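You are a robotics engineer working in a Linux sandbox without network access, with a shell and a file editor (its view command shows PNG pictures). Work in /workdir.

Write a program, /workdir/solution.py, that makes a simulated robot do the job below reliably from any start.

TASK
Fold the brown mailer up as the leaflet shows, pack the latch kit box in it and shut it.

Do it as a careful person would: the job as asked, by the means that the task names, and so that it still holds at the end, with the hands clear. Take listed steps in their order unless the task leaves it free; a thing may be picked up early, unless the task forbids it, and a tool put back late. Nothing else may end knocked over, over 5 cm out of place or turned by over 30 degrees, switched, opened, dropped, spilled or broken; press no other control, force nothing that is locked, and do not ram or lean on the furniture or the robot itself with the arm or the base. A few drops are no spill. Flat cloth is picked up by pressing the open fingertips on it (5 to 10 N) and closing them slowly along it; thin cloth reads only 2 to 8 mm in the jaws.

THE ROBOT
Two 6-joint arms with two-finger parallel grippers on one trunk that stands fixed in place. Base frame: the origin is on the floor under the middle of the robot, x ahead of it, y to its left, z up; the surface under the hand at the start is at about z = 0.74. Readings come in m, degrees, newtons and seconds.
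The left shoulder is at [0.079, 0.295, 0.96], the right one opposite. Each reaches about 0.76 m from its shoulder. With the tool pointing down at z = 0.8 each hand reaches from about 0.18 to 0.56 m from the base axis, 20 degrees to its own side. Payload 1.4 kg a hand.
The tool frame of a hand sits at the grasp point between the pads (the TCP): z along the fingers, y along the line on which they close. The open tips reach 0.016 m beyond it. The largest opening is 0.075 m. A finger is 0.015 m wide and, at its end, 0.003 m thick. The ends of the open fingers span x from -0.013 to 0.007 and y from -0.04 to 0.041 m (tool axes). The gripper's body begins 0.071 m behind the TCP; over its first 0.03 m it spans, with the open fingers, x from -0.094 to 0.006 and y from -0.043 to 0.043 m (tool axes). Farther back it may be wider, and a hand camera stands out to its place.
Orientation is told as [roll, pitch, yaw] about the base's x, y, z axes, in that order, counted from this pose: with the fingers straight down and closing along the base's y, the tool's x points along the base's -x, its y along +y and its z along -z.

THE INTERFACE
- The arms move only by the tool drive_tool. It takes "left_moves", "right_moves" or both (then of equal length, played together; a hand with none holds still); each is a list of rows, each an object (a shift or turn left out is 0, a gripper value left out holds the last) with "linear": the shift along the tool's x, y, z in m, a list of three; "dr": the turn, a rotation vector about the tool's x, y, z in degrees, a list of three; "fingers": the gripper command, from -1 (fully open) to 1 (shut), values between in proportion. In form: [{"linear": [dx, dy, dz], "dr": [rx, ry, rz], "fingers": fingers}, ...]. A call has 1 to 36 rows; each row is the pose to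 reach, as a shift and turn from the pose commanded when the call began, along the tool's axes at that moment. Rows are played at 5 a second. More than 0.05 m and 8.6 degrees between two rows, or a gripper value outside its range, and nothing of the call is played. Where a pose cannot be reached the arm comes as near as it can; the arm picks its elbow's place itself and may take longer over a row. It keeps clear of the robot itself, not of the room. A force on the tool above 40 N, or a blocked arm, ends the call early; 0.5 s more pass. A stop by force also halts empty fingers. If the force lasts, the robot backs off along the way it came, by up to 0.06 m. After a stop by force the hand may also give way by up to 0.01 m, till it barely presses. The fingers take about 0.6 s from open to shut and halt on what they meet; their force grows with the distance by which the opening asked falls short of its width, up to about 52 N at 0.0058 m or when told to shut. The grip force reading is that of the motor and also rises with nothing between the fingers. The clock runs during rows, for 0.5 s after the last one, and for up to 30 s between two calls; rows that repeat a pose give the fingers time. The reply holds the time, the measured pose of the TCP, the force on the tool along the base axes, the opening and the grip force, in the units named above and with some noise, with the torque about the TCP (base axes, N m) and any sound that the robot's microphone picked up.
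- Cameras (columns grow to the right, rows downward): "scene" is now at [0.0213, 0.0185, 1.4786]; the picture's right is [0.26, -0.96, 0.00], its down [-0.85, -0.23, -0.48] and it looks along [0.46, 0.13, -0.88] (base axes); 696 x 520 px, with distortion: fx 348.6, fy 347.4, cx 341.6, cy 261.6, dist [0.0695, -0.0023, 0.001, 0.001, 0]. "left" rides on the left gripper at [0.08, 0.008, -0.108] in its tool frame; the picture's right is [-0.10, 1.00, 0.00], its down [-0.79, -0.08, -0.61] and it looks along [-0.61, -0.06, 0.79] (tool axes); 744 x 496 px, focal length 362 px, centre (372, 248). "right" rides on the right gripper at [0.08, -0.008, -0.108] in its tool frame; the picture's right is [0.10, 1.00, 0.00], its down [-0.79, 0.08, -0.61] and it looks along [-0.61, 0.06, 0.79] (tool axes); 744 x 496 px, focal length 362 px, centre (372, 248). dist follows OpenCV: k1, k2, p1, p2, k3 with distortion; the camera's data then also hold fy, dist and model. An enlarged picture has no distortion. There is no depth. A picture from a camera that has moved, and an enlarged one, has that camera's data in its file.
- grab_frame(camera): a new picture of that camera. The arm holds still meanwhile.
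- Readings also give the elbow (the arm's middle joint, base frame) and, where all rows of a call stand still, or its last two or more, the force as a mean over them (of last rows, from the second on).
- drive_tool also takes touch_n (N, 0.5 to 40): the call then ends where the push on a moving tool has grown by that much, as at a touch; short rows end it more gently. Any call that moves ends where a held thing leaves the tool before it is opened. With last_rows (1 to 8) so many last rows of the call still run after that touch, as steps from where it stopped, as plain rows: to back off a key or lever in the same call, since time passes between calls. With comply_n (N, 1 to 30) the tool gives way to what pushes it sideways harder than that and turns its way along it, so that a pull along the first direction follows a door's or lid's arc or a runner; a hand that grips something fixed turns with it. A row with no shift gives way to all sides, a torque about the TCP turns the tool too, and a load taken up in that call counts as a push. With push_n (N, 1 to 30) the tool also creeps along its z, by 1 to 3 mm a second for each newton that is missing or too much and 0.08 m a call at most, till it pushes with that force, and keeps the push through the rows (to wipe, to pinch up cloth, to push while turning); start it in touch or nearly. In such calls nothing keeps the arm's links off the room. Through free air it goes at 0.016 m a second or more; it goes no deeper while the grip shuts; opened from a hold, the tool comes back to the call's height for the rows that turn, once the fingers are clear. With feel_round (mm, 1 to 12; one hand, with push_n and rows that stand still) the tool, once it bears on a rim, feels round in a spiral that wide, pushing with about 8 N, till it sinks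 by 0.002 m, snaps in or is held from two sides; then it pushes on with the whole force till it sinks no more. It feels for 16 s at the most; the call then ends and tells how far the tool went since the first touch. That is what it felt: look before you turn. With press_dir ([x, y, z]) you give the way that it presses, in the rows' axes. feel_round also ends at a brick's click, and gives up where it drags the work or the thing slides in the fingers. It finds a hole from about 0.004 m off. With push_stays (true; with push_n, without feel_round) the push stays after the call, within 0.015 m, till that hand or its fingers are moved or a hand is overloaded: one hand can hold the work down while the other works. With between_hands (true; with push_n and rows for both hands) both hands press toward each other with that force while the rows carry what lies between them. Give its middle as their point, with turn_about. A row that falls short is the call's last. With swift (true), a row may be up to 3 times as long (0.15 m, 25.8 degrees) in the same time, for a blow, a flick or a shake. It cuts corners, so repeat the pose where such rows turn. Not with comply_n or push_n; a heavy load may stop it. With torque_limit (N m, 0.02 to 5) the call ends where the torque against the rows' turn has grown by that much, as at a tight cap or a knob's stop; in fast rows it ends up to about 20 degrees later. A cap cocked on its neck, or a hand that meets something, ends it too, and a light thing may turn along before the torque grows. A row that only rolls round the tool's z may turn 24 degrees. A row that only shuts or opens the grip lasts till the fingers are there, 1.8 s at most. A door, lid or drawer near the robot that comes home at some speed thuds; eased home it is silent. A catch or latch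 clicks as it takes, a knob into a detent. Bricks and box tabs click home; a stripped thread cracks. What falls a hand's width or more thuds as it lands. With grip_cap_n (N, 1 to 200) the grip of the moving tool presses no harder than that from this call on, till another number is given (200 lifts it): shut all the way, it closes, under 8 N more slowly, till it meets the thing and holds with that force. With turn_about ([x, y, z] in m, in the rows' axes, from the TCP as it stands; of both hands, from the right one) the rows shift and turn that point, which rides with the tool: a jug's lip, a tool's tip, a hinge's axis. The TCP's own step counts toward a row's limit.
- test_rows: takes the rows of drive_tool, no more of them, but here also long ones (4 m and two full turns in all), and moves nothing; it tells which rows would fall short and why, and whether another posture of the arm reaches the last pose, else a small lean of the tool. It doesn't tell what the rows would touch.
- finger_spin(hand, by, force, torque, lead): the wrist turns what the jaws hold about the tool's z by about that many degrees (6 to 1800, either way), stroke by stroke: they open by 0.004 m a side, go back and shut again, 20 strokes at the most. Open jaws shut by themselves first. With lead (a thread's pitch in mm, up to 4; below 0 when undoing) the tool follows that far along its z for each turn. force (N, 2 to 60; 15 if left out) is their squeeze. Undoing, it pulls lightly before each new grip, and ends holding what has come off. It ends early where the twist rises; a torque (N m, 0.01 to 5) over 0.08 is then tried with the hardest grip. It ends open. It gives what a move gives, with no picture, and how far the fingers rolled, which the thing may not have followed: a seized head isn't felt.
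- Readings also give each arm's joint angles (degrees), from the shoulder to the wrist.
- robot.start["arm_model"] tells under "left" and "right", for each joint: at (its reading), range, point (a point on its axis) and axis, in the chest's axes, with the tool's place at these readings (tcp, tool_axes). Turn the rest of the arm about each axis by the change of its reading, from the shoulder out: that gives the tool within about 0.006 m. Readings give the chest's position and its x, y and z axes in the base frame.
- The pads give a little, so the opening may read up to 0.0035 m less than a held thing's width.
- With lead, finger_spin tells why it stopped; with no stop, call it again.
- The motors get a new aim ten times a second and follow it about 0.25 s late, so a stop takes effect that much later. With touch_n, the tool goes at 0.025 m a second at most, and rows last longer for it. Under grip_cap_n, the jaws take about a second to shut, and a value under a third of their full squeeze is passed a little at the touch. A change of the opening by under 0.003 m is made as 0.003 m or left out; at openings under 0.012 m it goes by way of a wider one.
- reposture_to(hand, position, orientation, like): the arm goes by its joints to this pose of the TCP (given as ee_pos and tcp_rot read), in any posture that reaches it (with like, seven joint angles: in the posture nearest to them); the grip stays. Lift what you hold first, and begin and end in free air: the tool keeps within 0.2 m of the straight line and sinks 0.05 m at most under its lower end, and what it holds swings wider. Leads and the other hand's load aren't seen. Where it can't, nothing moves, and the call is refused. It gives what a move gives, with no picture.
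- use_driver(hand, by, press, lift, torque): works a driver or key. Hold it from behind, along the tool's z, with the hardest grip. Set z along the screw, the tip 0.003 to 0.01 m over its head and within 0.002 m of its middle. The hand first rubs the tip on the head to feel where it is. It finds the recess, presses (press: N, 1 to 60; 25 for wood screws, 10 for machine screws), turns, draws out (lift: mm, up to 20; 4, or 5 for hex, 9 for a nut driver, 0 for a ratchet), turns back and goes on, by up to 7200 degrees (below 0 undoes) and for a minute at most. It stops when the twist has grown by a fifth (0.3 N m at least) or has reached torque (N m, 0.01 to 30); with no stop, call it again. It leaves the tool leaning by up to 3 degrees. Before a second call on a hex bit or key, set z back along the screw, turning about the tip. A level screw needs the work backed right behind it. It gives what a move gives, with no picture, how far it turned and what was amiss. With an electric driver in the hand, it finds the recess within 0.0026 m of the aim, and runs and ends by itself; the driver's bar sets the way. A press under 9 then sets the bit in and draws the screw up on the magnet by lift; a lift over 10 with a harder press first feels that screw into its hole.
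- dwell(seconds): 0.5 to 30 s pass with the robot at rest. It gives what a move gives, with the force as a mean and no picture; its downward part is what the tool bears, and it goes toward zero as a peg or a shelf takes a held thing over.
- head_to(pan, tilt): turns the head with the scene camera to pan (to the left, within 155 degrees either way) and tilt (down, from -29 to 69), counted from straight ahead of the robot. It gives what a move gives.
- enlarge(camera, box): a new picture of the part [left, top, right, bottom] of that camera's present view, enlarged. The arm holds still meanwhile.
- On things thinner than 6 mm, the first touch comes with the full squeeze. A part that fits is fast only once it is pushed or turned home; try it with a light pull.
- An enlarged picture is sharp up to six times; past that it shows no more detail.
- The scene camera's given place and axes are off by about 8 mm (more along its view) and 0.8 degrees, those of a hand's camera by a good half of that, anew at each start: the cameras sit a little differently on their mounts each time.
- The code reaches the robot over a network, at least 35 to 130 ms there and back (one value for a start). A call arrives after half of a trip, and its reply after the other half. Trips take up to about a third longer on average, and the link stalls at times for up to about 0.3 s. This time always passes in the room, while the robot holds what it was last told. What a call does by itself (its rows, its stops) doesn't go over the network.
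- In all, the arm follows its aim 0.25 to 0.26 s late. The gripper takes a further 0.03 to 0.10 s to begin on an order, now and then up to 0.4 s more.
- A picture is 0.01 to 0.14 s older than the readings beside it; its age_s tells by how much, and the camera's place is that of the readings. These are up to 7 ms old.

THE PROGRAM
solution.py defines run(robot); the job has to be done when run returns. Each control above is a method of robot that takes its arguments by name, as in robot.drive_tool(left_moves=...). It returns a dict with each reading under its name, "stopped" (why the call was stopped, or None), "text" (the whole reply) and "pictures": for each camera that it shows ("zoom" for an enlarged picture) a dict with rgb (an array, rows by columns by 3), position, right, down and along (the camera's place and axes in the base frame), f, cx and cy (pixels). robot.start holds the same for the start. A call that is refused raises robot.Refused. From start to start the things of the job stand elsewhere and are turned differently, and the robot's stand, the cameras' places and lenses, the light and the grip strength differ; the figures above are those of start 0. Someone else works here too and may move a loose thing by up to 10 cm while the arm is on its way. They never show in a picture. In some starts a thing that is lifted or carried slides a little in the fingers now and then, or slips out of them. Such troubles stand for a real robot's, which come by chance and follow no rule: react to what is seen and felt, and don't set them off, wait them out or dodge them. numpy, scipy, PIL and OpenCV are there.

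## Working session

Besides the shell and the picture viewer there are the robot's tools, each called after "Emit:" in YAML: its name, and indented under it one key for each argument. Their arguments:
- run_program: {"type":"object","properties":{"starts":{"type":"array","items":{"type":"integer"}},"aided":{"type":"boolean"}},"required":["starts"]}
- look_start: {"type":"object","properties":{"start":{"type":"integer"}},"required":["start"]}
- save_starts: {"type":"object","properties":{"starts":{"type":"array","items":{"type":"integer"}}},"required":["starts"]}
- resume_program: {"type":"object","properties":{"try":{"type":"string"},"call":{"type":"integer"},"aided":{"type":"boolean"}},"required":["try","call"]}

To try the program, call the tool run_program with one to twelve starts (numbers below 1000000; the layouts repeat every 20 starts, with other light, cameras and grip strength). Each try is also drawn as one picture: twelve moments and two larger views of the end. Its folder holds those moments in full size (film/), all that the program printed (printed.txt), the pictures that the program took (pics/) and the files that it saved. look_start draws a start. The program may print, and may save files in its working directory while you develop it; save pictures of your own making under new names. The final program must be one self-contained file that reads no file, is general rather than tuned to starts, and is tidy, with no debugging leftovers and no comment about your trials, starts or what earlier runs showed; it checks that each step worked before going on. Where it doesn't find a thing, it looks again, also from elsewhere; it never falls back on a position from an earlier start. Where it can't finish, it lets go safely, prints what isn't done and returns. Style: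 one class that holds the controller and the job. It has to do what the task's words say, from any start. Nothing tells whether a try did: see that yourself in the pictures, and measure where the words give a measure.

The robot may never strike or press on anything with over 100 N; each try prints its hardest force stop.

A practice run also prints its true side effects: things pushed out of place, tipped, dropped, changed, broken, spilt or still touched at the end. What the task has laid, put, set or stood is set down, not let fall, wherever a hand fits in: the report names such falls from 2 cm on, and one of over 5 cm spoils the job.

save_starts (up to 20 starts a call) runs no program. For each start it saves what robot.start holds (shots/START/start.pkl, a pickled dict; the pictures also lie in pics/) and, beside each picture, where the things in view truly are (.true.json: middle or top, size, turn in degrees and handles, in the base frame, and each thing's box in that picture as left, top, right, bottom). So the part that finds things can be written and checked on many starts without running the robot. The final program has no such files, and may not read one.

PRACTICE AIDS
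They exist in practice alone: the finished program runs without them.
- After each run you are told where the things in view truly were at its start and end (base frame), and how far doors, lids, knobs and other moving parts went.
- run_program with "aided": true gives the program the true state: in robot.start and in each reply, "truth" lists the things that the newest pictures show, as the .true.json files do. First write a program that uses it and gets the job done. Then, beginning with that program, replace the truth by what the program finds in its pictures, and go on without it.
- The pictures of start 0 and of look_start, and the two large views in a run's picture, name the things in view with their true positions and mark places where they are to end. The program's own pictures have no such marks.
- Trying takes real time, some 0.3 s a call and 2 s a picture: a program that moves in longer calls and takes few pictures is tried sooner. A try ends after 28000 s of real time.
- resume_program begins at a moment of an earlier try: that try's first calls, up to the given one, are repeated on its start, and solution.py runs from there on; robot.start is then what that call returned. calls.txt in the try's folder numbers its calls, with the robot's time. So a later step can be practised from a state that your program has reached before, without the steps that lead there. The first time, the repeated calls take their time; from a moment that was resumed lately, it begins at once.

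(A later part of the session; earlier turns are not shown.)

```bash
cd /workdir && cat src/40_fold* src/50_shut* src/60_job*
```

```text
    # ---- Holding ----

    def pin(self, hand, u, v, force, opening):
        """Pin the card to the table with two fingertips, so that it cannot turn either."""
        axes = leaning(180, 45, 0)
        self.move(150, **{hand: [goal((u + 30, v, 100), axes, opening),
                                 goal((u, v, 12), axes, opening)]})
        self.move(30, **{hand: [goal((u, v, 3.5), axes, opening),
                                goal((u, v, 3.5), axes, opening, (0, 0, -force))]})

    def unpin(self, hand):
        here = self.aimed(hand)
        self.move(40, **{hand: [here, shifted(here, (0, 0, 12))]})
        self.move(150, **{hand: [shifted(here, (30, 0, 97))]})

    def clamp_front(self, hand):
        """Grip the front wall, which then stands upright in the jaws."""
        axes = leaning(180, 45, 0)
        self.reach(**{hand: goal((90, -64, 110), axes, 50)})
        self.locate()
        self.move(**{hand: [goal((45, -64, 75), axes, 50), goal((40, -64, 38), axes, 50)]})
        self.move(**{hand: [goal((40, -62, 38), axes, 25), by_front()]})
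        self.move(**{hand: [by_front(), by_front(), by_front(press=8)]})
        if self.gap(hand) < 0.5:
            raise Setback("the front wall was missed")

    def unclamp_front(self, hand):
        axes = leaning(180, 45, 0)
        self.move(**{hand: [by_front()]})
        self.grip(hand, 30)
        self.move(**{hand: [goal((45, -60, 75), axes, 30), goal((80, -60, 110), axes, 30)]})

    def take_lid(self, hand):
        """Grip the upright lid, above its wing if that is folded."""
        high = self.creases[hand + " wing"] > 45
        back = min(self.creases["back"] + self.creases["lid"] / 2, 90)
        around = by_lid(high, back=back, opening=70)
        self.reach(**{hand: shifted(around, back=100)})
        self.move(**{hand: [around, by_lid(high, back=back, opening=10)]})
        self.grip(hand, 0, 4)
        self.move(50, **{hand: [by_lid(high, back=(back + 88.5) / 2), by_lid(high)]})
        self.grip(hand, 0)
        self.note("lid")
        if self.gap(hand) < 0.5:
            raise Setback("the lid was missed")
        self.move(**{hand: [by_lid(high, press=8)]})
        self.leave_lid()
        self.holder, self.high = hand, high

    def leave_lid(self):
        if self.holder:
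            hand, self.holder = self.holder, None
            self.move(50, **{hand: [by_lid(self.high)]})
            self.grip(hand, 70)
            self.move(150, **{hand: [shifted(by_lid(self.high, opening=70), back=100)]})

    def steady(self, hand, place):
        """Have a hand hold the mailer by its lid, and slide it to a place."""
        if self.holder != hand:
            self.take_lid(hand)
            self.locate({"back": 88.5})
        aim = place + [0.008, 0, 0] * np.sign(place - self.frame)
        for _ in range(3):
            if self.is_at(place, 1.3):
                break
            self.move(**{hand: [by_lid(self.high)]})
            self.frame = aim.copy()
            self.move(40, **{hand: [by_lid(self.high)]})
            self.locate()
            aim += 0.7 * (place - self.frame)
        self.move(**{hand: [by_lid(self.high, press=8)]})
        self.note("steady")

    # ---- Folding ----

    def sweep(self, hand, path, angles, limit=2.0):
        """Push a panel round its crease. `path` gives the hand's goal and the panel's axes at
        an angle; the push is adapted to how far the soft wrist stays behind."""
        extra = np.zeros(3)
        for first, last in zip(angles, angles[1:]):
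            goals = []
            for angle in np.linspace(first, last, 3)[1:]:
                target, axes = path(angle)
                goals.append(goal(*target[:3], target[3][:3] + axes @ extra))
            self.move(50, **{hand: goals})
            behind = axes.T @ (target[0] - self.where(hand))
            extra = np.clip(extra + 0.1 * behind, np.negative(limit), limit)
            self.note("sweep", last, behind)
            if np.linalg.norm(behind) > 22:
                raise Setback("the card does not give way")

    def prise_front(self, hand):
        """Crease the flat front wall with one hand, so that it keeps a gap: one fingertip pins
        the card behind the crease, the other pad squeezes the wall's edge and is swung up."""
        span, hinge = 70.5, np.array([-1.0, 0, 0])
        pin = np.array([55, -121.8 + span, CARD])

        def at(angle, press, gap, rise=0.0, share=1.0):
            end = on_panel("front", (55, -121.8, 0), front=angle) - [0, max(gap, 0), 0]
            axes, middle = tool_axes(cross(end - pin, hinge), -hinge), (pin + end) / 2
            twist = cross(pin - middle, np.array([0, 0, -press / 1000])) * share
            return goal(middle - axes[:, 2] + [0, 0, rise], axes, span + gap, (0, 0, -press),
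                        twist + 0.1 * min(angle / 13, 1) * hinge)

        self.reach(**{hand: at(0, 0, 4.5, 80)})
        self.locate()
        for _ in range(4):
            self.move(150, **{hand: [at(0, 0, 4.5, 40), at(0, 0, 4.5, 8)]})
            self.move(20, **{hand: [at(0, 0, 4.5), at(0, 20, 4.5, share=0.3)]})
            self.grip(hand, span - 12, 12)
            self.note("bite")
            self.move(**{hand: [at(0, 22, -12, share=0.6)]})
            self.move(**{hand: [at(angle, 22, -12) for angle in range(6, 37, 6)]})
            self.note("prised")
            self.grip(hand, span + 4.5)
            self.move(60, **{hand: [at(36, 6, 4.5), at(36, 0, 4.5), at(36, 0, 4.5, 40)]})
            self.locate({"front": 20})
            if self.creases["front"] > 20:
                return
        raise Setback("the front wall's edge kept slipping off the pad")

    def raise_front(self, hand, other):
        """Get a pad under the front wall's edge, and fold the wall well past upright."""
        axes = turn([np.radians(12), 0, 0]) @ leaning(180, 15, 0)

        def at(angle, push=1.0):
            slope = np.radians(max(78, angle))
            face = folded("front", {"front": angle})[0]
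            place = (on_panel("front", (65, -121.8, 0), front=angle)
                     + 12 * np.array([0, np.cos(slope), -np.sin(slope)]))
            force = push * face @ [0, np.interp(angle, (20, 70), (3.5, 0)),
                                   np.interp(angle, (132, 146), (3.5, 8))]
            return pad(place, axes, 40, force, facing=-1), face

        self.square_up(2)
        if self.creases["front"] < 20:
            self.park(other)
            self.prise_front(hand)
        first = max(20, self.creases["front"] - 10)
        start = at(first, 0)[0]
        self.reach(**{hand: shifted(start, (0, -8, 50)),
                      other: goal((70, 36, 100), leaning(180, 45, 0))})
        self.pin(other, 40, 34, 17, 36)
        self.move(**{hand: [shifted(start, (0, -8, 0))]})
        self.move(20, **{hand: [goal(*start[:3], (0, 3, 0))]})
        angles = [angle for angle in (30, 45, 60, 75, 90, 110, 130, 140, 147) if angle > first]
        self.sweep(hand, at, [first, *angles])
        self.wait(CREASE_TIME)
        self.note("over")
        self.move(60, **{hand: [at(a, max(a - 85, 0) / 55)[0] for a in range(130, 69, -10)]})
        self.move(**{hand: [shifted(at(70)[0], (0, -5, 60))]})
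        self.unpin(other)

    def raise_back(self, hand, other):
        """Tip the mailer by its front wall to get a finger under the lid's wing, and lift by
        that. Then fold the back wall over by the lid, the other hand holding clear of it."""
        def under(u, w, tilt):
            return poke(np.array([u, 198, w]), np.zeros(3), leaning(172, tilt, -95))

        def at(angle, push=1.0, u=66):
            angles = {"back": angle, "lid": 6 * push}
            face = folded("lid", angles)[0]
            axes = leaning(172, np.interp(angle, (10, 20, 75, 120), (74, 78, 78, 66)), -95)
            place = on_panel("lid", (u, 192, 0), **angles)
            return poke(place, face[:, 2], axes, push * face @ [0.3, -0.4, 1.8]), face

        if self.creases["back"] < 20:
            self.square_up(2)
            self.reach(**{hand: under(175, 70, 60)})
            self.clamp_front(other)
            self.move(**{hand: [under(160, 8, 60)], other: [by_front(10)]})
            self.note("tipped")
            self.move(50, **{hand: [under(120, 10, 63), under(90, 17, 68), under(76, 22, 72)]})
            self.unclamp_front(other)
            self.pin(other, 25, 0, 15, 40)
            self.locate({"back": 8, hand + " wing": 15})
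            self.sweep(hand, lambda angle: at(angle, u=76), [5, 20, 30, 45, 60, 75], (0, 0, 2))
            self.move(60, **{hand: [at(a, max(a - 35, 0) / 40, 76)[0] for a in range(66, 20, -9)]})
            self.unpin(other)
            self.locate({"back": 30})
            if self.creases["back"] < 15:
                raise Setback("the finger did not get under the lid")
            first = 21
        else:
            first = min(self.creases["back"] - 10, 66)
            self.reach(**{hand: shifted(at(first, 0, 175)[0], (0, 0, 30)),
                          other: goal((195, 0, 100), leaning(180, 45, 0))})
            self.move(**{hand: [at(first, 0, 150)[0], at(first, 0)[0]]})
        self.pin(other, 165, 0, 20, 70)
        self.move(60, **{hand: [at(a, max(a - 35, 0) / 40)[0] for a in np.linspace(first, 75, 7)]})
        self.sweep(hand, at, [75, 90, 105, 120, 132, 142], (0, 0, 2))
        self.wait(CREASE_TIME)
        self.note("over")
        self.move(**{hand: [at(a, max(a - 80, 0) / 60)[0] for a in range(130, 69, -10)]})
        self.move(**{hand: [shifted(at(70)[0], (100, 5, 10))]})
        self.unpin(other)

    def fold_flap(self, hand, flap):
        """Fold an ear or a wing well past square with a fingertip, and let it spring back."""
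        place, first, last, force = FLAP_PUSHES[flap]
        self.steady(OTHER[hand], FLAP_PLACE)
        stand = {"front": self.creases["front"], "back": 89 if flap == "wing" else 87}

        def at(angle, push=1.0):
            angles = {**stand, flap: angle}
            face = folded(flap, angles)[0]
            axes = leaning(*(np.array(first) + np.subtract(last, first) * max(angle, 0) / 142))
            normal = face[:, 2]
            return poke(on_panel(flap, place, **angles), normal, axes, force * push * normal), face

        behind = min(self.creases[f"{hand} {flap}"], 0) - 18
        start = at(behind, 0)[0]
        approach = (60, -10 * (flap != "front_ear"), 40 * (flap != "wing"))
        self.reach(**{hand: shifted(start, approach)})
        self.move(**{hand: [shifted(start, (25, 0, 5)), start]})
        # A lid that is held high up yields more, so its wing is pushed farther.
        ends = (144, 151) if self.high else (144,)
        self.sweep(hand, at, [behind, 15, 45, 75, 100, 120, 135, *ends], 1.5)
        self.wait(CREASE_TIME)
        self.note("over")
        self.move(**{hand: [at(a, max(a - 80, 0) / 60)[0] for a in range(130, 59, -10)]})
        self.move(150, **{hand: [shifted(at(60)[0], (60, 0, 30))]})

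    def right_front(self, hand):
        """Nudge the front wall upright."""
        def at(angle, push=0.0):
            face = folded("front", {"front": angle})[0]
            return poke(on_panel("front", (55, -111, 0), front=angle), face[:, 2],
                        leaning(165, 35, 0), push * face[:, 2])

        self.reach(**{hand: shifted(at(62), (30, 0, 50))})
        self.move(**{hand: [at(62)]})
        self.move(30, **{hand: [at(77, 0.3), at(92, 0.8), at(92, 0.8)]})
        self.move(60, **{hand: [at(75), shifted(at(62), (30, 0, 50))]})
        self.note("righted")

    def lift_side(self, hand):
        """Tip the mailer to get a finger under a side flap, and stand the flap up."""
        other = OTHER[hand]
        if self.creases["front"] < 83:
            self.right_front(hand)
        # A wing that leans forward would catch the rising flap, so the lid leans back if it can.
        back = 76 if self.creases[other + " outer"] < 45 else 86
        axes = rolling(16)[0][1]
        self.reach(**{hand: goal((260, -5, 70), axes)})
        self.move(**{hand: [goal((245, -5, 9), axes)], other: [by_lid(tip=7, back=back)]})
        self.note("tipped")
        self.move(50, **{hand: [goal((210, -5, 9), axes), goal((207, -5, 25), axes)]})
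        self.move(50, **{hand: [rolling(22)[0], rolling(26)[0]],
                         other: [by_lid(back=back), by_lid(back=back, press=8)]})
        self.sweep(hand, rolling, [26, 55, 85, 110, 120, 135], 1.0)
        self.move(**{other: [by_lid(press=8)]})

    def catch_side(self, hand):
        """Get the jaws round a side flap that is rolled part of the way, and stand it up again."""
        if self.creases[hand + " outer"] > 80:
            goals = [goal(*rolling(245)[0][:2], 45)]
        else:
            goals = [pad(np.array([u, -5, 43]), leaning(135, 45, -90), 72, (-push, 0, 0))
                     for u, push in ((145, 0), (120, 0.5), (96, 1.5))]
        self.reach(**{hand: shifted(goals[0], back=90)})
        self.move(50, **{hand: goals})
        self.note("caught")

    def roll_side(self, hand):
        """Roll a side flap over the ears into the box."""
        self.steady(OTHER[hand], BOX_PLACE)
        if self.creases[hand + " top"] + self.creases[hand + " inner"] < 50:
            self.lift_side(hand)
            self.sweep(hand, rolling, [135, 150, 165, 180, 200, 220, 245], 1.0)
        else:
            self.catch_side(hand)
            if self.creases[hand + " outer"] <= 80:
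                self.sweep(hand, lambda slope: rolling(slope, 3), [200, 201, 220, 245], 1.0)
        self.move(**{hand: [rolling(245)[0], rolling(270)[0]]})
        self.note("closed")
        if self.gap(hand) > 25:
            raise Setback("the side wall did not close")
        self.latch(hand)

    def latch(self, hand):
        """Pinch a rolled wall's tabs to their slots and press with the palm, then seat them with
        the jaws open, till both have clicked."""
        axes = leaning(90, 50, -90)

        def at(w, opening, press=0.0):
            return goal((88.5, 32, w), axes, opening, (0, 0, -press), (0.05 * press, 0, 0))

        for _ in range(2):
            for pinch in 3, 6, 3:
                self.grip(hand, 22)
                self.move(40, **{hand: [at(15, 22), at(15, 8.5), at(15, 8.5)]})
                self.note("pinched")
                self.grip(hand, 0, pinch)
                self.move(20, **{hand: [at(13, 0, 4), at(12, 0, 20), at(12, 0, 20)]})
                self.note("pressed")
                self.move(20, **{hand: [at(15, 0)]})
                if self.clicks >= 2:
                    break
            self.grip(hand, 22)
            self.move(20, **{hand: [at(13, 22, 4), at(12, 22, 24), at(12, 22, 24)]})
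            self.note("pressed")
            self.move(20, **{hand: [at(16, 22)]})
            if self.clicks >= 2:
                break
        self.move(**{hand: [shifted(at(16, 22), back=100), goal((190, -30, 110), axes, 22)]})

    # ---- Packing and shutting ----

    def is_packed(self):
        picture = self.look(to_base(self.frame, [(-100, -70, 0), (100, 70, 70)]), 25)
        for low in 25, 12, 0:
            kit = fit_kit(picture, self.frame[:2], low)
            if kit is not None:
                return np.all(np.abs(to_frame(self.frame, kit_corners(kit)))[:, :2] < (92, 66))
        return False

    def pack(self):
        """Carry the kit box round the front of the open wing, and set it down inside. If it has
        strayed, it is first put back at its waiting place. Tells whether it was inside already."""
        self.leave_lid()
        self.park(*HANDS)
        if self.is_packed():
            return True
        kit = self.find_kit()
        lean = self.take_kit(kit)
        if np.hypot(*(kit - KIT_PLACE)[:2]) > 0.04:
            self.set_kit_aside(lean)
            return False
        self.locate()
        axes = leaning(90, 11, 0) @ turn([*lean, 0])
        self.carry_kit(*(goal(place, axes) for place in KIT_ROUTE))
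        self.move(20, right=[goal((7, 3, 14), axes)])
        self.grip("right", 58)
        self.note("down")
        way_out = (7, 0, 60), (7, -5, 95), (190, -20, 110)
        self.move(right=[goal(place, axes, 58) for place in way_out])
        return False

    def crease_tuck(self, hand):
        """Pinch the tuck flap and roll it forward."""
        def at(angle, press=0.0, opening=0.0):
            place = on_panel("tuck", (52, 272, CARD / 2), back=89.5, tuck=angle)
            axes = turn([np.radians(angle), 0, 0]) @ leaning(180, 58, 0)
            bend = press / 4 * min(angle / 13, 1)
            force = np.array([0, bend, -press])
            return goal(place, axes, opening, force,
                        cross((crease - place) / 1000, force) + [0.16 * bend, 0, 0])

        crease = np.array([52, 60, 179])
        self.park(OTHER[hand])
        self.steady(hand, LID_PLACE)
        self.move(50, **{hand: [by_lid(self.high)]})
        self.grip(hand, 16)
        self.holder = None
        self.move(**{hand: [at(0, 0, 16)]})
        self.grip(hand, 0)
        self.move(**{hand: [at(angle, 4) for angle in np.linspace(0, 86, 7)]})
        self.wait(CREASE_TIME)
        self.note("over")
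        self.move(**{hand: [at(angle, (angle - 45) / 10) for angle in (75, 60, 45)]})
        self.grip(hand, 20)
        self.move(**{hand: [shifted(at(45, 0, 20), back=70)]})

    def tuck_in(self, hand):
        """With one finger behind the lid and one on its flap, steer the flap into the box. A lid
        that leans forward already is taken up as it stands."""
        lean = self.creases["lid"] if self.creases["lid"] > 14 else 0.0

        def at(slope):
            lid, far, roll, gap, *push = on_course(TUCK_COURSE, slope)
            if lean > lid:
                lid, far, gap = lean, min(far, 38), 0
                push = 0, np.interp(slope - lean, (70, 110), (0, -3))
            place = on_panel("tuck", (15, 236.5 + far, 0), back=90.5, lid=lid, tuck=slope - lid)
            axes = turn([np.radians(roll), 0, 0]) @ leaning(180, 45, 0)
            face, origin = folded("lid", {"back": 90.5, "lid": lid})
            opening = (place - origin) @ face[:, 2] / (axes[:, 1] @ face[:, 2]) + gap
            return pad(place, axes, min(opening, 74), (0, *push), facing=-1), np.eye(3)

        first = lean + self.creases["tuck"] - 15 if lean else 25
        start = at(first)[0]
        if lean:
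            self.reach(**{hand: shifted(start, (40, 0, 45))})
        self.move(**{hand: [shifted(start, (40, 0, 35)), start]})
        slopes = 50, 72, 98, 112, 126, 144, 160, 175, 183
        self.sweep(hand, at, [first] + [slope for slope in slopes if slope > first + 5], 1.0)

    def shut_lid(self, hand):
        """Tuck the flap in unless it is in, and press the lid home with the rear finger."""
        def at(lid, roll, opening, press):
            place = on_panel("lid", (15, 121.9 + 60, 0), back=90.5, lid=lid)
            axes = turn([np.radians(roll), 0, 0]) @ leaning(180, 45, 0)
            return goal(*pad(place, axes, opening)[:3], (0, 0, -press),
                        (-press * opening / 2000, 0, 0))

        if self.creases["lid"] < 65:
            self.tuck_in(hand)
            self.move(20, **{hand: [at(73, 12, 52, 7), at(78, 6, 64, 9)]})
        else:
            self.reach(**{hand: shifted(at(55, 0, 74, 0), (40, 0, 70))})
            self.move(50, **{hand: [at(55, 0, 74, 0), at(72, 0, 74, 5)]})
        self.note("opened")
        self.move(20, **{hand: [at(84, 0, 74, 11), at(91, -4, 74, 14)]})
        self.wait(CREASE_TIME)
        self.note("pressed")
        self.move(30, **{hand: [at(90, -4, 74, 0), at(70, -4, 74, 0)]})
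        self.move(**{hand: [shifted(at(70, -4, 74, 0), (40, 10, 70))]})
        self.park(hand)

    # ---- The job ----

    def achieve(self, step):
        """Repeat a step's action till its creases stay bent and its clicks were heard. An action
        that bends no crease tells by itself when it is done."""
        self.clicks = 0
        for _ in range(TRIES):
            self.note("step", step.name)
            try:
                done = step.action(*step.details)
                if step.shape:
                    self.locate(step.shape)
            except Setback as setback:
                self.note("setback", setback)
                print(f"An attempt to {step.name} was cut short: {setback}")
                done = False
                self.let_go()
                self.search(step.shape)
            if step.shape:
                done = (all(self.creases[name] > step.least for name in step.shape)
                        and self.clicks >= step.clicks)
            if done:
                return
        raise Unfinished(f"{TRIES} attempts to {step.name} failed")

    def survey(self):
        """Find the blank and calibrate both arms on it. Tells whether it lay still meanwhile."""
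        self.park(*HANDS)
        self.find_blank()
        for hand in HANDS:
            self.calibrate(hand)
        before = self.frame
        self.locate()
        after = self.frame
        self.note("still", after - before)
        # What both arms seem to be off by is the scene camera's doing.
        shift = np.mean([arm.error[6:8] for arm in self.arms.values()], 0)
        for values in self.scene_error[:2], *(arm.error[6:8] for arm in self.arms.values()):
            values -= shift
        self.frame = before - [*shift, 0]
        self.note("blank")
        return np.abs(after - before).max() < 0.01 and np.hypot(*(after - before)[:2]) < 0.003

    def set_up(self):
        """Square the blank up, and calibrate the arms anew at its place."""
        self.square_up()
        return self.survey()

    def steps(self):
        """The job, in the leaflet's order."""
        yield Step("calibrate the arms", self.survey)
        yield Step("set the kit box aside", self.clear_kit)
        yield Step("square the blank up", self.set_up)
        yield Step("raise the front wall", self.raise_front, ("right", "left"), {"front": 85}, 76)
        yield Step("raise the back wall", self.raise_back, ("left", "right"), {"back": 82}, 68)
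        for hand in "right", "left":
            for end in "back", "front":
                yield Step(f"fold the {hand} {end} ear in", self.fold_flap, (hand, end + "_ear"),
                           {f"{hand} {end}_ear": 85}, 72)
        for hand in "left", "right":
            yield Step(f"roll the {hand} side wall in", self.roll_side, (hand,),
                       {f"{hand} {panel}": 90 for panel in ("outer", "top", "inner")}, 65, clicks=2)
        yield Step("pack the kit box", self.pack)
        for hand in "right", "left":
            yield Step(f"fold the lid's {hand} wing", self.fold_flap, (hand, "wing"),
                       {hand + " wing": 85}, 76)
        yield Step("fold the tuck flap", self.crease_tuck, ("right",), {"tuck": 47}, 33)
        yield Step("shut the lid", self.shut_lid, ("right",), {"lid": 90, "tuck": 90}, 80)

    def work(self):
        steps = list(self.steps())
        for number, step in enumerate(steps):
            try:
                self.achieve(step)
            except Exception as reason:
                self.let_go()
                undone = ", ".join(name for name, *_ in steps[number:])
                print(f"Stopped: {reason}. Not done: {undone}.")
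                return
        print("The mailer is folded, packed and shut.")


def run(robot):
    MailerJob(robot).work()
```

```bash
cd /workdir && cat src/00_base.py src/07_moves.py
```

```text
"""Fold a roll-end mailer, pack the latch kit box in it and shut it.

Lengths in the mailer's frame are in mm: u runs to the right along the hinge of the lid, v from
the front wall to the back wall, w up from the table. The base frame is in metres. A hand's pose
is that of the point between its fingertips.
"""
import re
from collections import namedtuple
from contextlib import suppress
from types import SimpleNamespace

import cv2
import numpy as np
from scipy.optimize import least_squares, lsq_linear
from scipy.spatial.distance import cdist
from scipy.spatial.transform import Rotation

HANDS = ("left", "right")
SIDE = {"left": -1, "right": 1}
OTHER = {"left": "right", "right": "left"}
TABLE = 0.74
CARD = 2.8
KIT = (104.0, 50.0, 28.0)
ROW_TIME = 0.2
CREASE_TIME = 15
TRIES = 7

# Frames (x, y, yaw) at which the arms work best: for the flat blank, for folding the small flaps,
# for rolling the side walls in, for shutting the lid, and for the kit box while it waits.
BLANK_PLACE = np.array([0.36, 0.03, -np.pi / 2])
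FLAP_PLACE = np.array([0.385, 0.02, -np.pi / 2])
BOX_PLACE = np.array([0.415, 0.03, -np.pi / 2])
LID_PLACE = np.array([0.41, 0.0, -np.pi / 2])
KIT_PLACE = np.array([0.55, -0.23, -2.1])

# The corners of the bench, the right hand's resting place, and the head's poses (pan, tilt).
BENCH = np.array([(x, y, TABLE) for x in (0.15, 0.8) for y in (-0.5, 0.55)])
REST = np.array([0.24, -0.44, 0.95])
HEAD_POSES = ((0, 60), (25, 55), (-25, 55), (0, 45))

# The arm: its six joints among the seven readings, the fingertips in the tool frame, and how far
# friction keeps each joint behind its command.
JOINTS = [0, 1, 3, 4, 5, 6]
TOOL_DOWN = np.diag([-1.0, 1.0, -1.0])
TIP = np.array([0.007, 0.0, 0.014])
LAG = np.radians([0.25, 0.75, 0.65, 0.5, 0.45, 0.4])
# How far plans keep from the joints' limits; the elbow stays well bent.
MARGINS = np.array([(0.03, -0.03)] * 2 + [(0.5, -0.03)] + [(0.03, -0.03)] * 3)
STIFFNESS = np.array([80.0, 80.0, 80.0, 10.0, 10.0, 10.0])
# What lies between the motors and the links: give under weight (rad per N m) and play (rad).
GIVE = np.array([0.0, 0.76, 0.47, 5.3, 5.8, 0.0]) * 1e-3
PLAY_BY_MOTION = np.array([3.3, 1.1, 0.5, 0.5, 1.15, 1.1]) * 1e-3
PLAY_BY_WEIGHT = np.array([0.0, 0.0, 0.0, 2.0, 2.0, 0.0]) * 1e-3
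# An arm's own errors, as mean and spread: six joint zeros, the shift and the tilt of its foot,
# the fingers' place across the tool, and the turn of the hand camera.
ERROR_MEAN = np.array([0, 5, 2.5, 0, 0, 0, 0, 0, -0.7, 0, 0, -1.1, 0, 0, 0]) * 1e-3
ERROR_SPREAD = np.array([20, 6, 7, 25, 25, 40, 15, 15, 1.5, 3, 20, 0.8, 6, 6, 6]) * 1e-3

# The right half of the flat blank's outline.
HALF_BLANK = np.array([
    (0, -110.5), (5.5, -112.2), (9.5, -116.3), (11, -121.8), (90, -121.8), (90, -120.3),
    (119, -118.3), (144, -104.5), (144, -66), (140, -62), (156.3, -60.6), (156.3, -56.5),
    (223.5, -53.5), (223.5, 53.5), (156.3, 56.5), (156.3, 60.6), (140, 62), (144, 66),
    (144, 104.5), (119, 118.3), (90, 120.3), (82, 124), (91, 125.5), (100, 131), (109, 139),
    (118, 149), (127, 160), (135.5, 173), (135.5, 212), (82.2, 230.5), (82.2, 236.5),
    (77.3, 236.5), (77.3, 270), (75.5, 279), (70.5, 286.7), (63, 291.7), (54, 293.5), (0, 293.5)])
BLANK = np.vstack([HALF_BLANK, (HALF_BLANK * [-1, 1])[-2:0:-1]])
SLOTS = [np.array([(84.3, 18.6), (84.3, 43.2), (88.7, 43.2), (88.7, 18.6)])[::a * b] * [a, b]
         for a in (1, -1) for b in (1, -1)]

# The panels of the right half: the panel each hangs on, and its crease's place and direction.
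HINGES = {
    "front": (None, (0, -59), (-1, 0)), "back": (None, (0, 59), (1, 0)),
    "lid": ("back", (0, 121.9), (1, 0)), "tuck": ("lid", (0, 236.5), (1, 0)),
    "front_ear": ("front", (90, 0), (0, -1)), "back_ear": ("back", (90, 0), (0, -1)),
    "outer": (None, (93.2, 0), (0, -1)), "top": ("outer", (156.3, 0), (0, -1)),
    "inner": ("top", (163.1, 0), (0, -1)), "wing": ("lid", (82.2, 0), (0, -1))}
MIDDLE = ("front", "back", "lid", "tuck")
# Their outlines, counterclockwise; None is the floor.
OUTLINES = {
    None: [(93.2, -59), (93.2, 59)], "front": [(90, -121.8), (90, -59)],
    "back": [(90, 59), (90, 121.9)], "lid": [(82.2, 121.9), (82.2, 236.5)],
    "tuck": [(77.3, 236.5), (77.3, 272), (70.5, 286.7), (56, 293.5)],
    "front_ear": [(90, -62), (90, -120.3), (119, -118.3), (144, -104.5), (144, -62)],
    "back_ear": [(90, 62), (144, 62), (144, 104.5), (119, 118.3), (90, 120.3)],
    "outer": [(93.2, -60.6), (156.3, -60.6), (156.3, 60.6), (93.2, 60.6)],
    "top": [(156.3, -56.5), (163.1, -56.5), (163.1, 56.5), (156.3, 56.5)],
    "inner": [(163.1, -56.5), (223.5, -53.5), (223.5, 53.5), (163.1, 56.5)],
    "wing": [(82.2, 124), (91, 125.5), (109, 139), (127, 160), (135.5, 173), (135.5, 212),
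             (82.2, 230.5)]}
FLAT = dict.fromkeys([*MIDDLE] + [f"{hand} {panel}" for hand in HANDS for panel in HINGES
                                  if panel not in MIDDLE], 0.0)

# For each small flap: where the fingertip pushes it, how the hand leans at first and at last
# (see `leaning`), and the push.
FLAP_PUSHES = {
    "back_ear": ((130, 77, 0), (180, 58, -85), (135, 55, -120), 1.5),
    "front_ear": ((130, -77, 0), (175, 62, -90), (160, 55, -110), 1.5),
    "wing": ((124, 192, 0), (180, 58, -85), (135, 55, -120), 2.5)}

# Rolling a side wall in: the inner wall's slope; the creases outer and top; the fingertip's
# distance from the inner crease; how the hand leans; its opening; the push.
ROLL_COURSE = np.array([
    (16, 10, 3, 46, 165, 62, -95, 0, 0.5), (55, 42, 7, 46, 165, 60, -95, 0, 1.1),
    (100, 86, 8, 46, 140, 45, -90, 0, 1.3), (120, 91, 17, 46, 130, 41, -90, 30, 2.2),
    (150, 90, 46, 46, 120, 38, -90, 62, 2.2), (180, 90, 78, 46, 112, 36, -90, 66, 2.4),
    (220, 90, 88, 48, 100, 34, -90, 50, 2.4), (245, 90, 90, 51, 88, 33, -90, 33, 1.5),
    (270, 90, 90, 52, 90, 33, -90, 10, 0.0)])

# The kit box's way into the mailer, round the front of the open wing.
KIT_ROUTE = ((260, -10, 30), (170, -15, 92), (7, -12, 92), (7, -3, 70), (7, 3, 24))

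# Tucking the lid in: the tuck flap's slope; the lid's crease; the front fingertip's distance from
# the flap's crease; the hand's roll; the rear fingertip's gap to the lid; the push along v and w.
TUCK_COURSE = np.array([
    (25, 0, 48, -5, 40, 0, 0), (50, 3, 48, -7, 35, -0.3, -0.5),
    (72, 11, 48, -10, 25, -0.3, -1.8), (98, 14, 48, -12, 15, 0.4, -3.2),
    (126, 14, 46, -12, 0, 0.8, -4), (144, 29, 42, -12, 0, -0.3, -4.5),
    (160, 45, 38, -2, 0, 0, -4.5), (175, 60, 35, 12, 0, 0.4, -4.5),
    (183, 70, 28, 18, 0, 0.4, -4.5)])

# A step of the job: an action with its details, the angles to which it should bend some creases,
# the least angle that they must keep, and the clicks that must be heard.
Step = namedtuple("Step", "name action details shape least clicks", defaults=((), {}, 0, 0))


class Setback(Exception):
    """A step was cut short, and may be tried again."""


class Unfinished(Exception):
    """The job cannot be taken further."""


# ---- Vectors and the arm ----

def unit(v):
    v = np.asarray(v, float)
    return v / np.linalg.norm(v)


def cross(a, b):
    return np.stack([a[..., 1] * b[..., 2] - a[..., 2] * b[..., 1],
                     a[..., 2] * b[..., 0] - a[..., 0] * b[..., 2],
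                     a[..., 0] * b[..., 1] - a[..., 1] * b[..., 0]], -1)


def turn(vector):
    return cv2.Rodrigues(np.asarray(vector, float))[0]


def turn_vector(rotation):
    return Rotation.from_matrix(rotation).as_rotvec()


def read_pose(reply, hand):
    rotation = Rotation.from_euler("xyz", reply[hand + "_tcp_rot"], degrees=True).as_matrix()
    return np.array(reply[hand + "_ee_pos"]), rotation @ TOOL_DOWN


def read_arm(start, hand):
    """An arm's model, with its errors as far as they are known and its last command."""
    model, chest = start["arm_model"][hand], np.array(start["chest position"])
    axes = np.array(model["axis"])[JOINTS]
    at = np.radians(model["at"])[JOINTS]
    return SimpleNamespace(
        at=at, limits=np.radians(model["range"])[JOINTS],
        points=np.array(model["point"])[JOINTS] + chest,
        axes=axes / np.linalg.norm(axes, axis=1)[:, None], tcp=np.array(model["tcp"]) + chest,
        tool=Rotation.from_matrix(np.array(model["tool_axes"]).T).as_matrix(),
        error=ERROR_MEAN.copy(), aim=at.copy(), way=np.zeros(6), sent=at.copy(),
        command=read_pose(start, hand), opening=0.075, force=np.zeros(6))


def chain(arm, q):
    """The TCP, the tool's axes, and each joint's point and axis, as the motors read them."""
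    rotation, shift = np.eye(3), np.zeros(3)
    points, axes = np.empty((6, 3)), np.empty((6, 3))
    for i in range(6):
        points[i], axes[i] = rotation @ arm.points[i] + shift, rotation @ arm.axes[i]
        rotation = rotation @ turn(arm.axes[i] * (q[i] - arm.at[i]))
        shift = points[i] - rotation @ arm.points[i]
    return rotation @ arm.tcp + shift, rotation @ arm.tool, points, axes


def error_terms(arm, q, way):
    """The fingertips' pose as read, its Jacobian, and its error: a known part, and one column
    for each of the arm's own errors."""
    tcp, tool, points, axes = chain(arm, q)
    tip = tcp + tool @ TIP
    jacobian = np.vstack([cross(axes, tip - points).T, axes.T])
    masses = np.array([0.0, 1.47, 0.98, 0.47, 0.4, 0.7])[:, None]
    centres = np.array([points[0], (points[1] + points[2]) / 2, (points[2] + points[3]) / 2,
                        (points[3] + points[5]) / 2, points[5], tcp + tool @ [-0.04, 0, -0.09]])
    levers = (np.cumsum((masses * centres)[::-1], 0)[::-1]
              - np.cumsum(masses[::-1], 0)[::-1] * points)
    weight = 9.81 * (axes[:, 1] * levers[:, 0] - axes[:, 0] * levers[:, 1])
    known = jacobian @ (GIVE * weight + PLAY_BY_WEIGHT * np.tanh(weight / 0.1)
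                        - PLAY_BY_MOTION * way)
    known[:3] += (0.0004 * tool[:, 2] - 0.0011 * np.array([axes[1, 1], -axes[1, 0], 0.0])
                  - 0.002 * (points[3] - points[1]))
    columns = np.zeros((6, 12))
    columns[:, :6] = jacobian
    columns[:3, 6:9] = np.eye(3)
    columns[:3, 9:11] = cross(np.eye(3)[:2], tip - points[0]).T
    columns[3:5, 9:11] = np.eye(2)
    columns[:3, 11] = tool[:, 0]
    return tip, tool, jacobian, known, columns


def true_pose(arm, q, way):
    """The fingertips' true pose and its Jacobian, for joints that last turned `way` (-1 to 1)."""
    tip, tool, jacobian, known, columns = error_terms(arm, q, way)
    error = known + columns @ arm.error[:12]
    return tip + error[:3], turn(error[3:]) @ tool, jacobian


def solve_joints(arm, tip, tool, q, way=0.0, as_read=False):
    """Joint readings near q for a pose, and by how much (m) they miss it. The tool's turn
    yields before its place."""
    scale = np.array([1, 1, 1, 0.05, 0.05, 0.05])
    low, high = (arm.limits if as_read else arm.limits + MARGINS).T
    q, best = np.clip(q, low, high), (None, np.inf)
    for _ in range(50):
        if as_read:
            at, axes, points, joint_axes = chain(arm, q)
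            jacobian = np.vstack([cross(joint_axes, at - points).T, joint_axes.T])
        else:
            at, axes, jacobian = true_pose(arm, q, way)
        miss = np.r_[tip - at, turn_vector(tool @ axes.T)] * scale
        if np.linalg.norm(miss) < best[1]:
            best = q, np.linalg.norm(miss)
            slope = np.vstack([jacobian * scale[:, None], 1e-3 * np.eye(6)])
            step = lsq_linear(slope, np.r_[miss, np.zeros(6)], method="bvls",
                              bounds=(np.maximum(low - q, -0.4), np.minimum(high - q, 0.4))).x
        else:
            step = step / 2
        if np.abs(step).max() < 1e-4:
            break
        q = best[0] + step
    return best


def split_rows(arms, starts, rows):
    """Rows of (joint command, opening) for each hand, with long steps split. Near a stretched
    elbow or wrist the steps are short, as the links follow the motors only slowly there."""
    fine = {hand: [] for hand in rows}
    for ends in zip(*rows.values()):
        parts = 1
        for hand, (q, _) in zip(rows, ends):
            (p0, r0), (p1, r1) = chain(arms[hand], starts[hand])[:2], chain(arms[hand], q)[:2]
            bends = np.array([starts[hand], q])[:, [2, 4]] * [0.5, 1]
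            stretch = 1 / np.maximum(np.sin(bends), 0.2)
            parts = max(parts, np.linalg.norm(p1 - p0) / 0.047,
                        np.degrees(np.linalg.norm(turn_vector(r1 @ r0.T))) / 8.2,
                        *np.abs(stretch[1] - stretch[0]) / [0.1, 0.4])
        for hand, (q, opening) in zip(rows, ends):
            steps = np.linspace(starts[hand], q, int(np.ceil(parts)) + 1)[1:]
            fine[hand] += [(step, opening) for step in steps]
        starts = {hand: q for hand, (q, _) in zip(rows, ends)}
    return fine


# ---- Goals and frames ----

def goal(place, axes, opening=0.0, force=(0, 0, 0), torque=(0, 0, 0)):
    """Where a hand is to be, how far open (mm), and how it is to push (N) and twist (N m) there."""
    return np.array(place, float), axes, opening, np.array([*force, *torque], float)


def shifted(target, shift=(0, 0, 0), back=0.0):
    """A goal moved by `shift` and drawn `back` along its fingers, with no push."""
    place, axes, opening, _ = target
    return goal(place + shift - back * axes[:, 2], axes, opening)


def tool_axes(along, camera):
    """The tool frame with its fingers pointing `along` and its camera on the side `camera`."""
    z = unit(along)
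    x = unit(camera - (camera @ z) * z)
    return np.column_stack([x, cross(z, x), z])


def leaning(toward, tilt, camera):
    """The tool frame whose fingers lean by `tilt` toward one bearing, with the camera at another
    (degrees from the u axis)."""
    toward, tilt, camera = np.radians([toward, tilt, camera])
    return (turn(tilt * np.array([np.sin(toward), -np.cos(toward), 0]))
            @ tool_axes([0, 0, -1], np.array([np.cos(camera), np.sin(camera), 0])))


def pad(place, axes, opening, force=(0, 0, 0), facing=1):
    """The goal that puts the tip of one pad at `place`: the one facing along the tool's y, or
    (facing -1) against it."""
    return goal(place + facing * axes[:, 1] * opening / 2, axes, opening, force)


def poke(place, normal, axes, force=(0, 0, 0)):
    """The goal in which the shut fingers' end, coming along `normal`, meets a face at `place`."""
    middle = place - normal * (np.abs(normal @ axes) @ [5.5, 3.0, 0.0])
    return goal(middle + axes @ [5.5, 0, -1], axes, 0, force)


def folded(panel, angles):
    """The turn and the shift that take a panel from the flat blank to where it is folded."""
    if panel is None:
        return np.eye(3), np.zeros(3)
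    parent, place, direction = HINGES[panel]
    rotation, shift = folded(parent, angles)
    own = turn(np.radians(angles.get(panel, 0.0)) * np.array([*direction, 0.0]))
    pivot = np.array([*place, CARD / 2])
    return rotation @ own, shift + rotation @ (pivot - own @ pivot)


def on_panel(panel, place, **angles):
    """Where a point of the flat blank comes to lie when its panel is folded."""
    rotation, shift = folded(panel, angles)
    return rotation @ place + shift


def to_base(frame, points):
    """Points of a frame (x, y, yaw) on the table, given in mm, in the base frame."""
    return np.asarray(points, float) @ turn([0, 0, frame[2]]).T / 1000 + [*frame[:2], TABLE]


def to_frame(frame, points):
    return (np.asarray(points, float) - [*frame[:2], TABLE]) @ turn([0, 0, frame[2]]) * 1000


# ---- Pictures of the flat blank and of the kit box ----

def moved(picture, correction):
    """The picture with its camera shifted and turned by `correction`."""
    rotation = turn(correction[3:6])
    return {**picture, "position": picture["position"] + correction[:3],
            **{key: rotation @ picture[key] for key in ("right", "down", "along")}}


def project(picture, points):
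    offset = points - picture["position"]
    depth = np.maximum(offset @ picture["along"], 1e-3)
    x, y = offset @ picture["right"] / depth, offset @ picture["down"] / depth
    if "dist" in picture:
        k1, k2, p1, p2, k3 = picture["dist"]
        r = np.minimum(x * x + y * y, 4.0)
        gain = 1 + r * (k1 + r * (k2 + r * k3))
        x, y = (x * gain + 2 * p1 * x * y + p2 * (r + 2 * x * x),
                y * gain + p1 * (r + 2 * y * y) + 2 * p2 * x * y)
    return np.stack([picture["cx"] + picture["f"] * x,
                     picture["cy"] + picture.get("fy", picture["f"]) * y], -1)


def sample(image, pixels):
    pixels = pixels.astype(np.float32)
    return cv2.remap(image, pixels[..., 0], pixels[..., 1], cv2.INTER_LINEAR,
                     borderMode=cv2.BORDER_REPLICATE)


def warmth(rgb):
    """High on brown card, low on the bench and on the robot."""
    smooth = cv2.GaussianBlur(rgb.astype(np.float32), (0, 0), 0.7)
    return smooth[..., 0] - 0.5 * (smooth[..., 1] + smooth[..., 2])


def blank_edges():
    """Points along the blank's plain edges, with their outward normals."""
    points, normals = [], []
    for outline in [BLANK] + SLOTS:
        for a, b in zip(outline, np.roll(outline, -1, 0)):
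            count = int(np.linalg.norm(b - a) / 4)
            for k in range(count if count > 1 else 0):
                u, v = a + (b - a) * (k + 0.5) / count
                at_tab = abs(u) > 222 and 17 < abs(v) < 45
                at_cut = (135 < abs(u) < 150 and 58 < abs(v) < 64
                          or 80 < abs(u) < 100 and 118 < v < 132)
                if not (at_tab or at_cut):
                    points.append((u, v, CARD))
                    normals.append(unit([b[1] - a[1], a[0] - b[0], 0]))
    return np.array(points), np.array(normals)


def match_edges(picture, image, points, normals, reach, hidden=None):
    """Where, within `reach` pixels of each edge point, the image falls off most steeply outward.
    Gives the points that found an edge, with the edge's pixel and normal."""
    at = project(picture, points)
    along = project(picture, points + 0.001 * cross(normals, np.array([0.0, 0, 1]))) - at
    out = along[:, ::-1] * [1, -1] / np.maximum(np.linalg.norm(along, axis=1), 1e-9)[:, None]
    out *= np.sign(np.sum(out * (project(picture, points + 0.001 * normals) - at), 1))[:, None]
    seen = np.all((at > 4) & (at < np.array(image.shape[::-1]) - 5), 1)
    if hidden is not None:
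        seen[seen] = ~hidden[at[seen, 1].astype(int), at[seen, 0].astype(int)]
    index = np.flatnonzero(seen)
    if len(index) < 20:
        return index[:0], at[:0], out[:0]
    at, out = at[index], out[index]
    steps = np.arange(-reach - 3, reach + 3.01, 0.5)
    profile = sample(image, at[:, None] + out[:, None] * steps[:, None])
    fall, steps = profile[:, :-4] - profile[:, 4:], steps[2:-2]
    best = (fall * (1 - 0.4 * (steps / (reach + 3)) ** 2))[:, 1:-1].argmax(1) + 1
    before, peak, after = (fall[np.arange(len(at)), best + k] for k in (-1, 0, 1))
    fine = np.clip(0.5 * (before - after) / np.minimum(before - 2 * peak + after, -1e-6), -1, 1)
    good = peak > max(3.0, 0.3 * np.percentile(peak, 75))
    return index[good], (at + out * (steps[best] + 0.5 * fine)[:, None])[good], out[good]


def fit_blank(picture, frame, spread, reaches, hidden=None):
    """Fit the flat blank's outline to a picture by correcting the camera (6 values) and the
    blank's frame (3 values), each by about its `spread`."""
    image, x, spread = warmth(picture["rgb"]), np.zeros(9), np.array(spread)
    points, normals = blank_edges()
    for reach in reaches:
        now = frame + x[6:]
        index, pixels, out = match_edges(moved(picture, x), image, to_base(now, points),
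                                         normals @ turn([0, 0, now[2]]).T, reach, hidden)
        if len(index) < 50:
            return None

        def misses(y):
            change = y * spread
            at = project(moved(picture, change), to_base(frame + change[6:], points[index]))
            return np.r_[np.sum((at - pixels) * out, 1), 0.5 * y]

        fit = least_squares(misses, x / spread, loss="cauchy", f_scale=max(0.5, reach / 5),
                            x_scale="jac", max_nfev=15)
        x = fit.x * spread
    close = np.abs(fit.fun[:-9]) < 1.2
    slope = fit.jac[:-9, :6] / spread[:6]
    return SimpleNamespace(camera=x[:6], frame=frame + x[6:], share=close.mean(),
                           count=int(close.sum()), information=slope.T @ slope)


def gripper_mask(hand):
    """Where a hand's own open gripper may stand in its camera's picture."""
    outline = np.array([(270, 180), (310, 190), (310, 380), (440, 380), (440, 330), (450, 170),
                        (505, 170), (565, 260), (744, 370), (744, 496), (75, 496), (80, 385),
                        (210, 255)])
    if hand == "right":
        outline = outline * [-1, 1] + [744, 0]
    return cv2.fillPoly(np.zeros((496, 744), np.uint8), [outline.astype(np.int32)], 1) > 0


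def find_fingertips(pictures, tool):
    """The middle of the open fingertips, as the first picture's camera is said to see it."""
    left, top, zoom = 200, 150, 4
    crops = [picture["rgb"][top:top + 120, left:left + 350].mean(2) for picture in pictures]
    grey = cv2.resize(np.percentile(crops, 75, 0).astype(np.float32), None, fx=zoom, fy=zoom,
                      interpolation=cv2.INTER_CUBIC)
    picture, rays = pictures[0], []
    for start in (0, 175 * zoom):
        part = grey[:, start:start + 175 * zoom]
        level = (np.percentile(part[-60:], 12) + np.median(part[:100])) / 2
        labels = cv2.connectedComponents((part < level).astype(np.uint8))[1]
        if not labels[-1].any():
            return None
        rows, columns = np.nonzero(labels == np.bincount(labels[-1][labels[-1] > 0]).argmax())
        end = (rows > rows.min() + 3) & (rows <= rows.min() + 8)
        x = left + (start + columns[end].mean() + 0.5) / zoom - 0.5
        y = top + (rows.min() + 0.5) / zoom - 0.5
        rays.append(picture["along"] + (picture["right"] * (x - picture["cx"])
                                        + picture["down"] * (y - picture["cy"])) / picture["f"])
    span = np.column_stack([-rays[0], rays[1]])
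    depths = np.linalg.lstsq(span, 0.078 * tool[:, 1], rcond=None)[0]
    if np.linalg.norm(span @ depths - 0.078 * tool[:, 1]) > 0.002:
        return None
    return picture["position"] + (depths[0] * rays[0] + depths[1] * rays[1]) / 2



def fit_errors(arm, views, seen):
    """An arm's errors from views (picture, fit, joints, their last ways) of the blank, in which
    the fingertips are `seen` at a place of the tool frame. Also each view's miss (m)."""
    equations = []
    for picture, fit, q, way in views:
        tip, tool, _, known, columns = error_terms(arm, q, way)
        lever = tip + tool @ (seen - TIP) - picture["position"]
        found = picture["position"] + fit.camera[:3] + turn(fit.camera[3:]) @ lever
        carry = np.eye(6)
        carry[:3, 3:] = -cross(np.eye(3), lever)
        doubt = (0.25 * carry @ np.linalg.inv(fit.information) @ carry.T
                 + np.diag([0.0004] * 3 + [0.0015] * 3) ** 2)
        equations.append((np.hstack([columns, np.vstack([np.zeros((3, 3)), tool])]),
                          np.r_[found - tip, fit.camera[3:]] - known, np.linalg.inv(doubt)))
    trust = np.ones(len(equations))
    for _ in range(5):
        normal, right = np.diag(ERROR_SPREAD ** -2.0), ERROR_MEAN / ERROR_SPREAD ** 2
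        for share, (a, b, weight) in zip(trust, equations):
            normal, right = normal + share * a.T @ weight @ a, right + share * a.T @ weight @ b
        error = np.linalg.solve(normal, right)
        trust = [1 / (1 + (a @ error - b) @ weight @ (a @ error - b) / 20)
                 for a, b, weight in equations]
    return error, np.array([np.linalg.norm((a @ error - b)[:3]) for a, b, _ in equations])


# ---- Holds and courses ----

def tipped(target, tip):
    """A goal that goes along when the mailer is tipped over its edge on the hand's side."""
    place, axes, opening, force = target
    rotation, pivot = turn([0, np.radians(tip), 0]), np.array([93.0, 0, 0])
    return pivot + rotation @ (place - pivot), rotation @ axes, opening, force


def by_front(tip=0.0, press=0.0):
    """The goal of a hand that holds the front wall."""
    return tipped(goal((40, -59, 38), leaning(180, 45, 0), 0, (0, 0, -press)), tip)


def by_lid(high=False, tip=0.0, press=0.0, back=88.5, opening=0.0):
    """The goal of a hand that holds the lid, with the back wall standing at the angle `back`."""
    place = on_panel("back", (*((55, 225) if high else (62, 175)), CARD / 2), back=back)
    axes = turn([np.radians(back - 90), 0, 0]) @ leaning(180, 58, 0)
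    return tipped(goal(place, axes, opening, (0, 0, -press)), tip)


def on_course(course, value):
    """A table's other columns, interpolated at a value of its first."""
    return [np.interp(value, course[:, 0], column) for column in course.T[1:]]


def rolling(slope, snug=0.0):
    """The goal of the hand that rolls a side wall in, and the inner wall's axes, at a slope. The
    jaws are closer by `snug`."""
    outer, top, far, *lean, opening, push = on_course(ROLL_COURSE, slope)
    angles = {"outer": outer, "top": top, "inner": slope - outer - top}
    face = folded("inner", angles)[0]
    place = on_panel("inner", (163.1 + far, -5, -2 * (slope < 200)), **angles)
    return pad(place, leaning(*lean), opening - snug, push * face[:, 2], facing=-1), face
```

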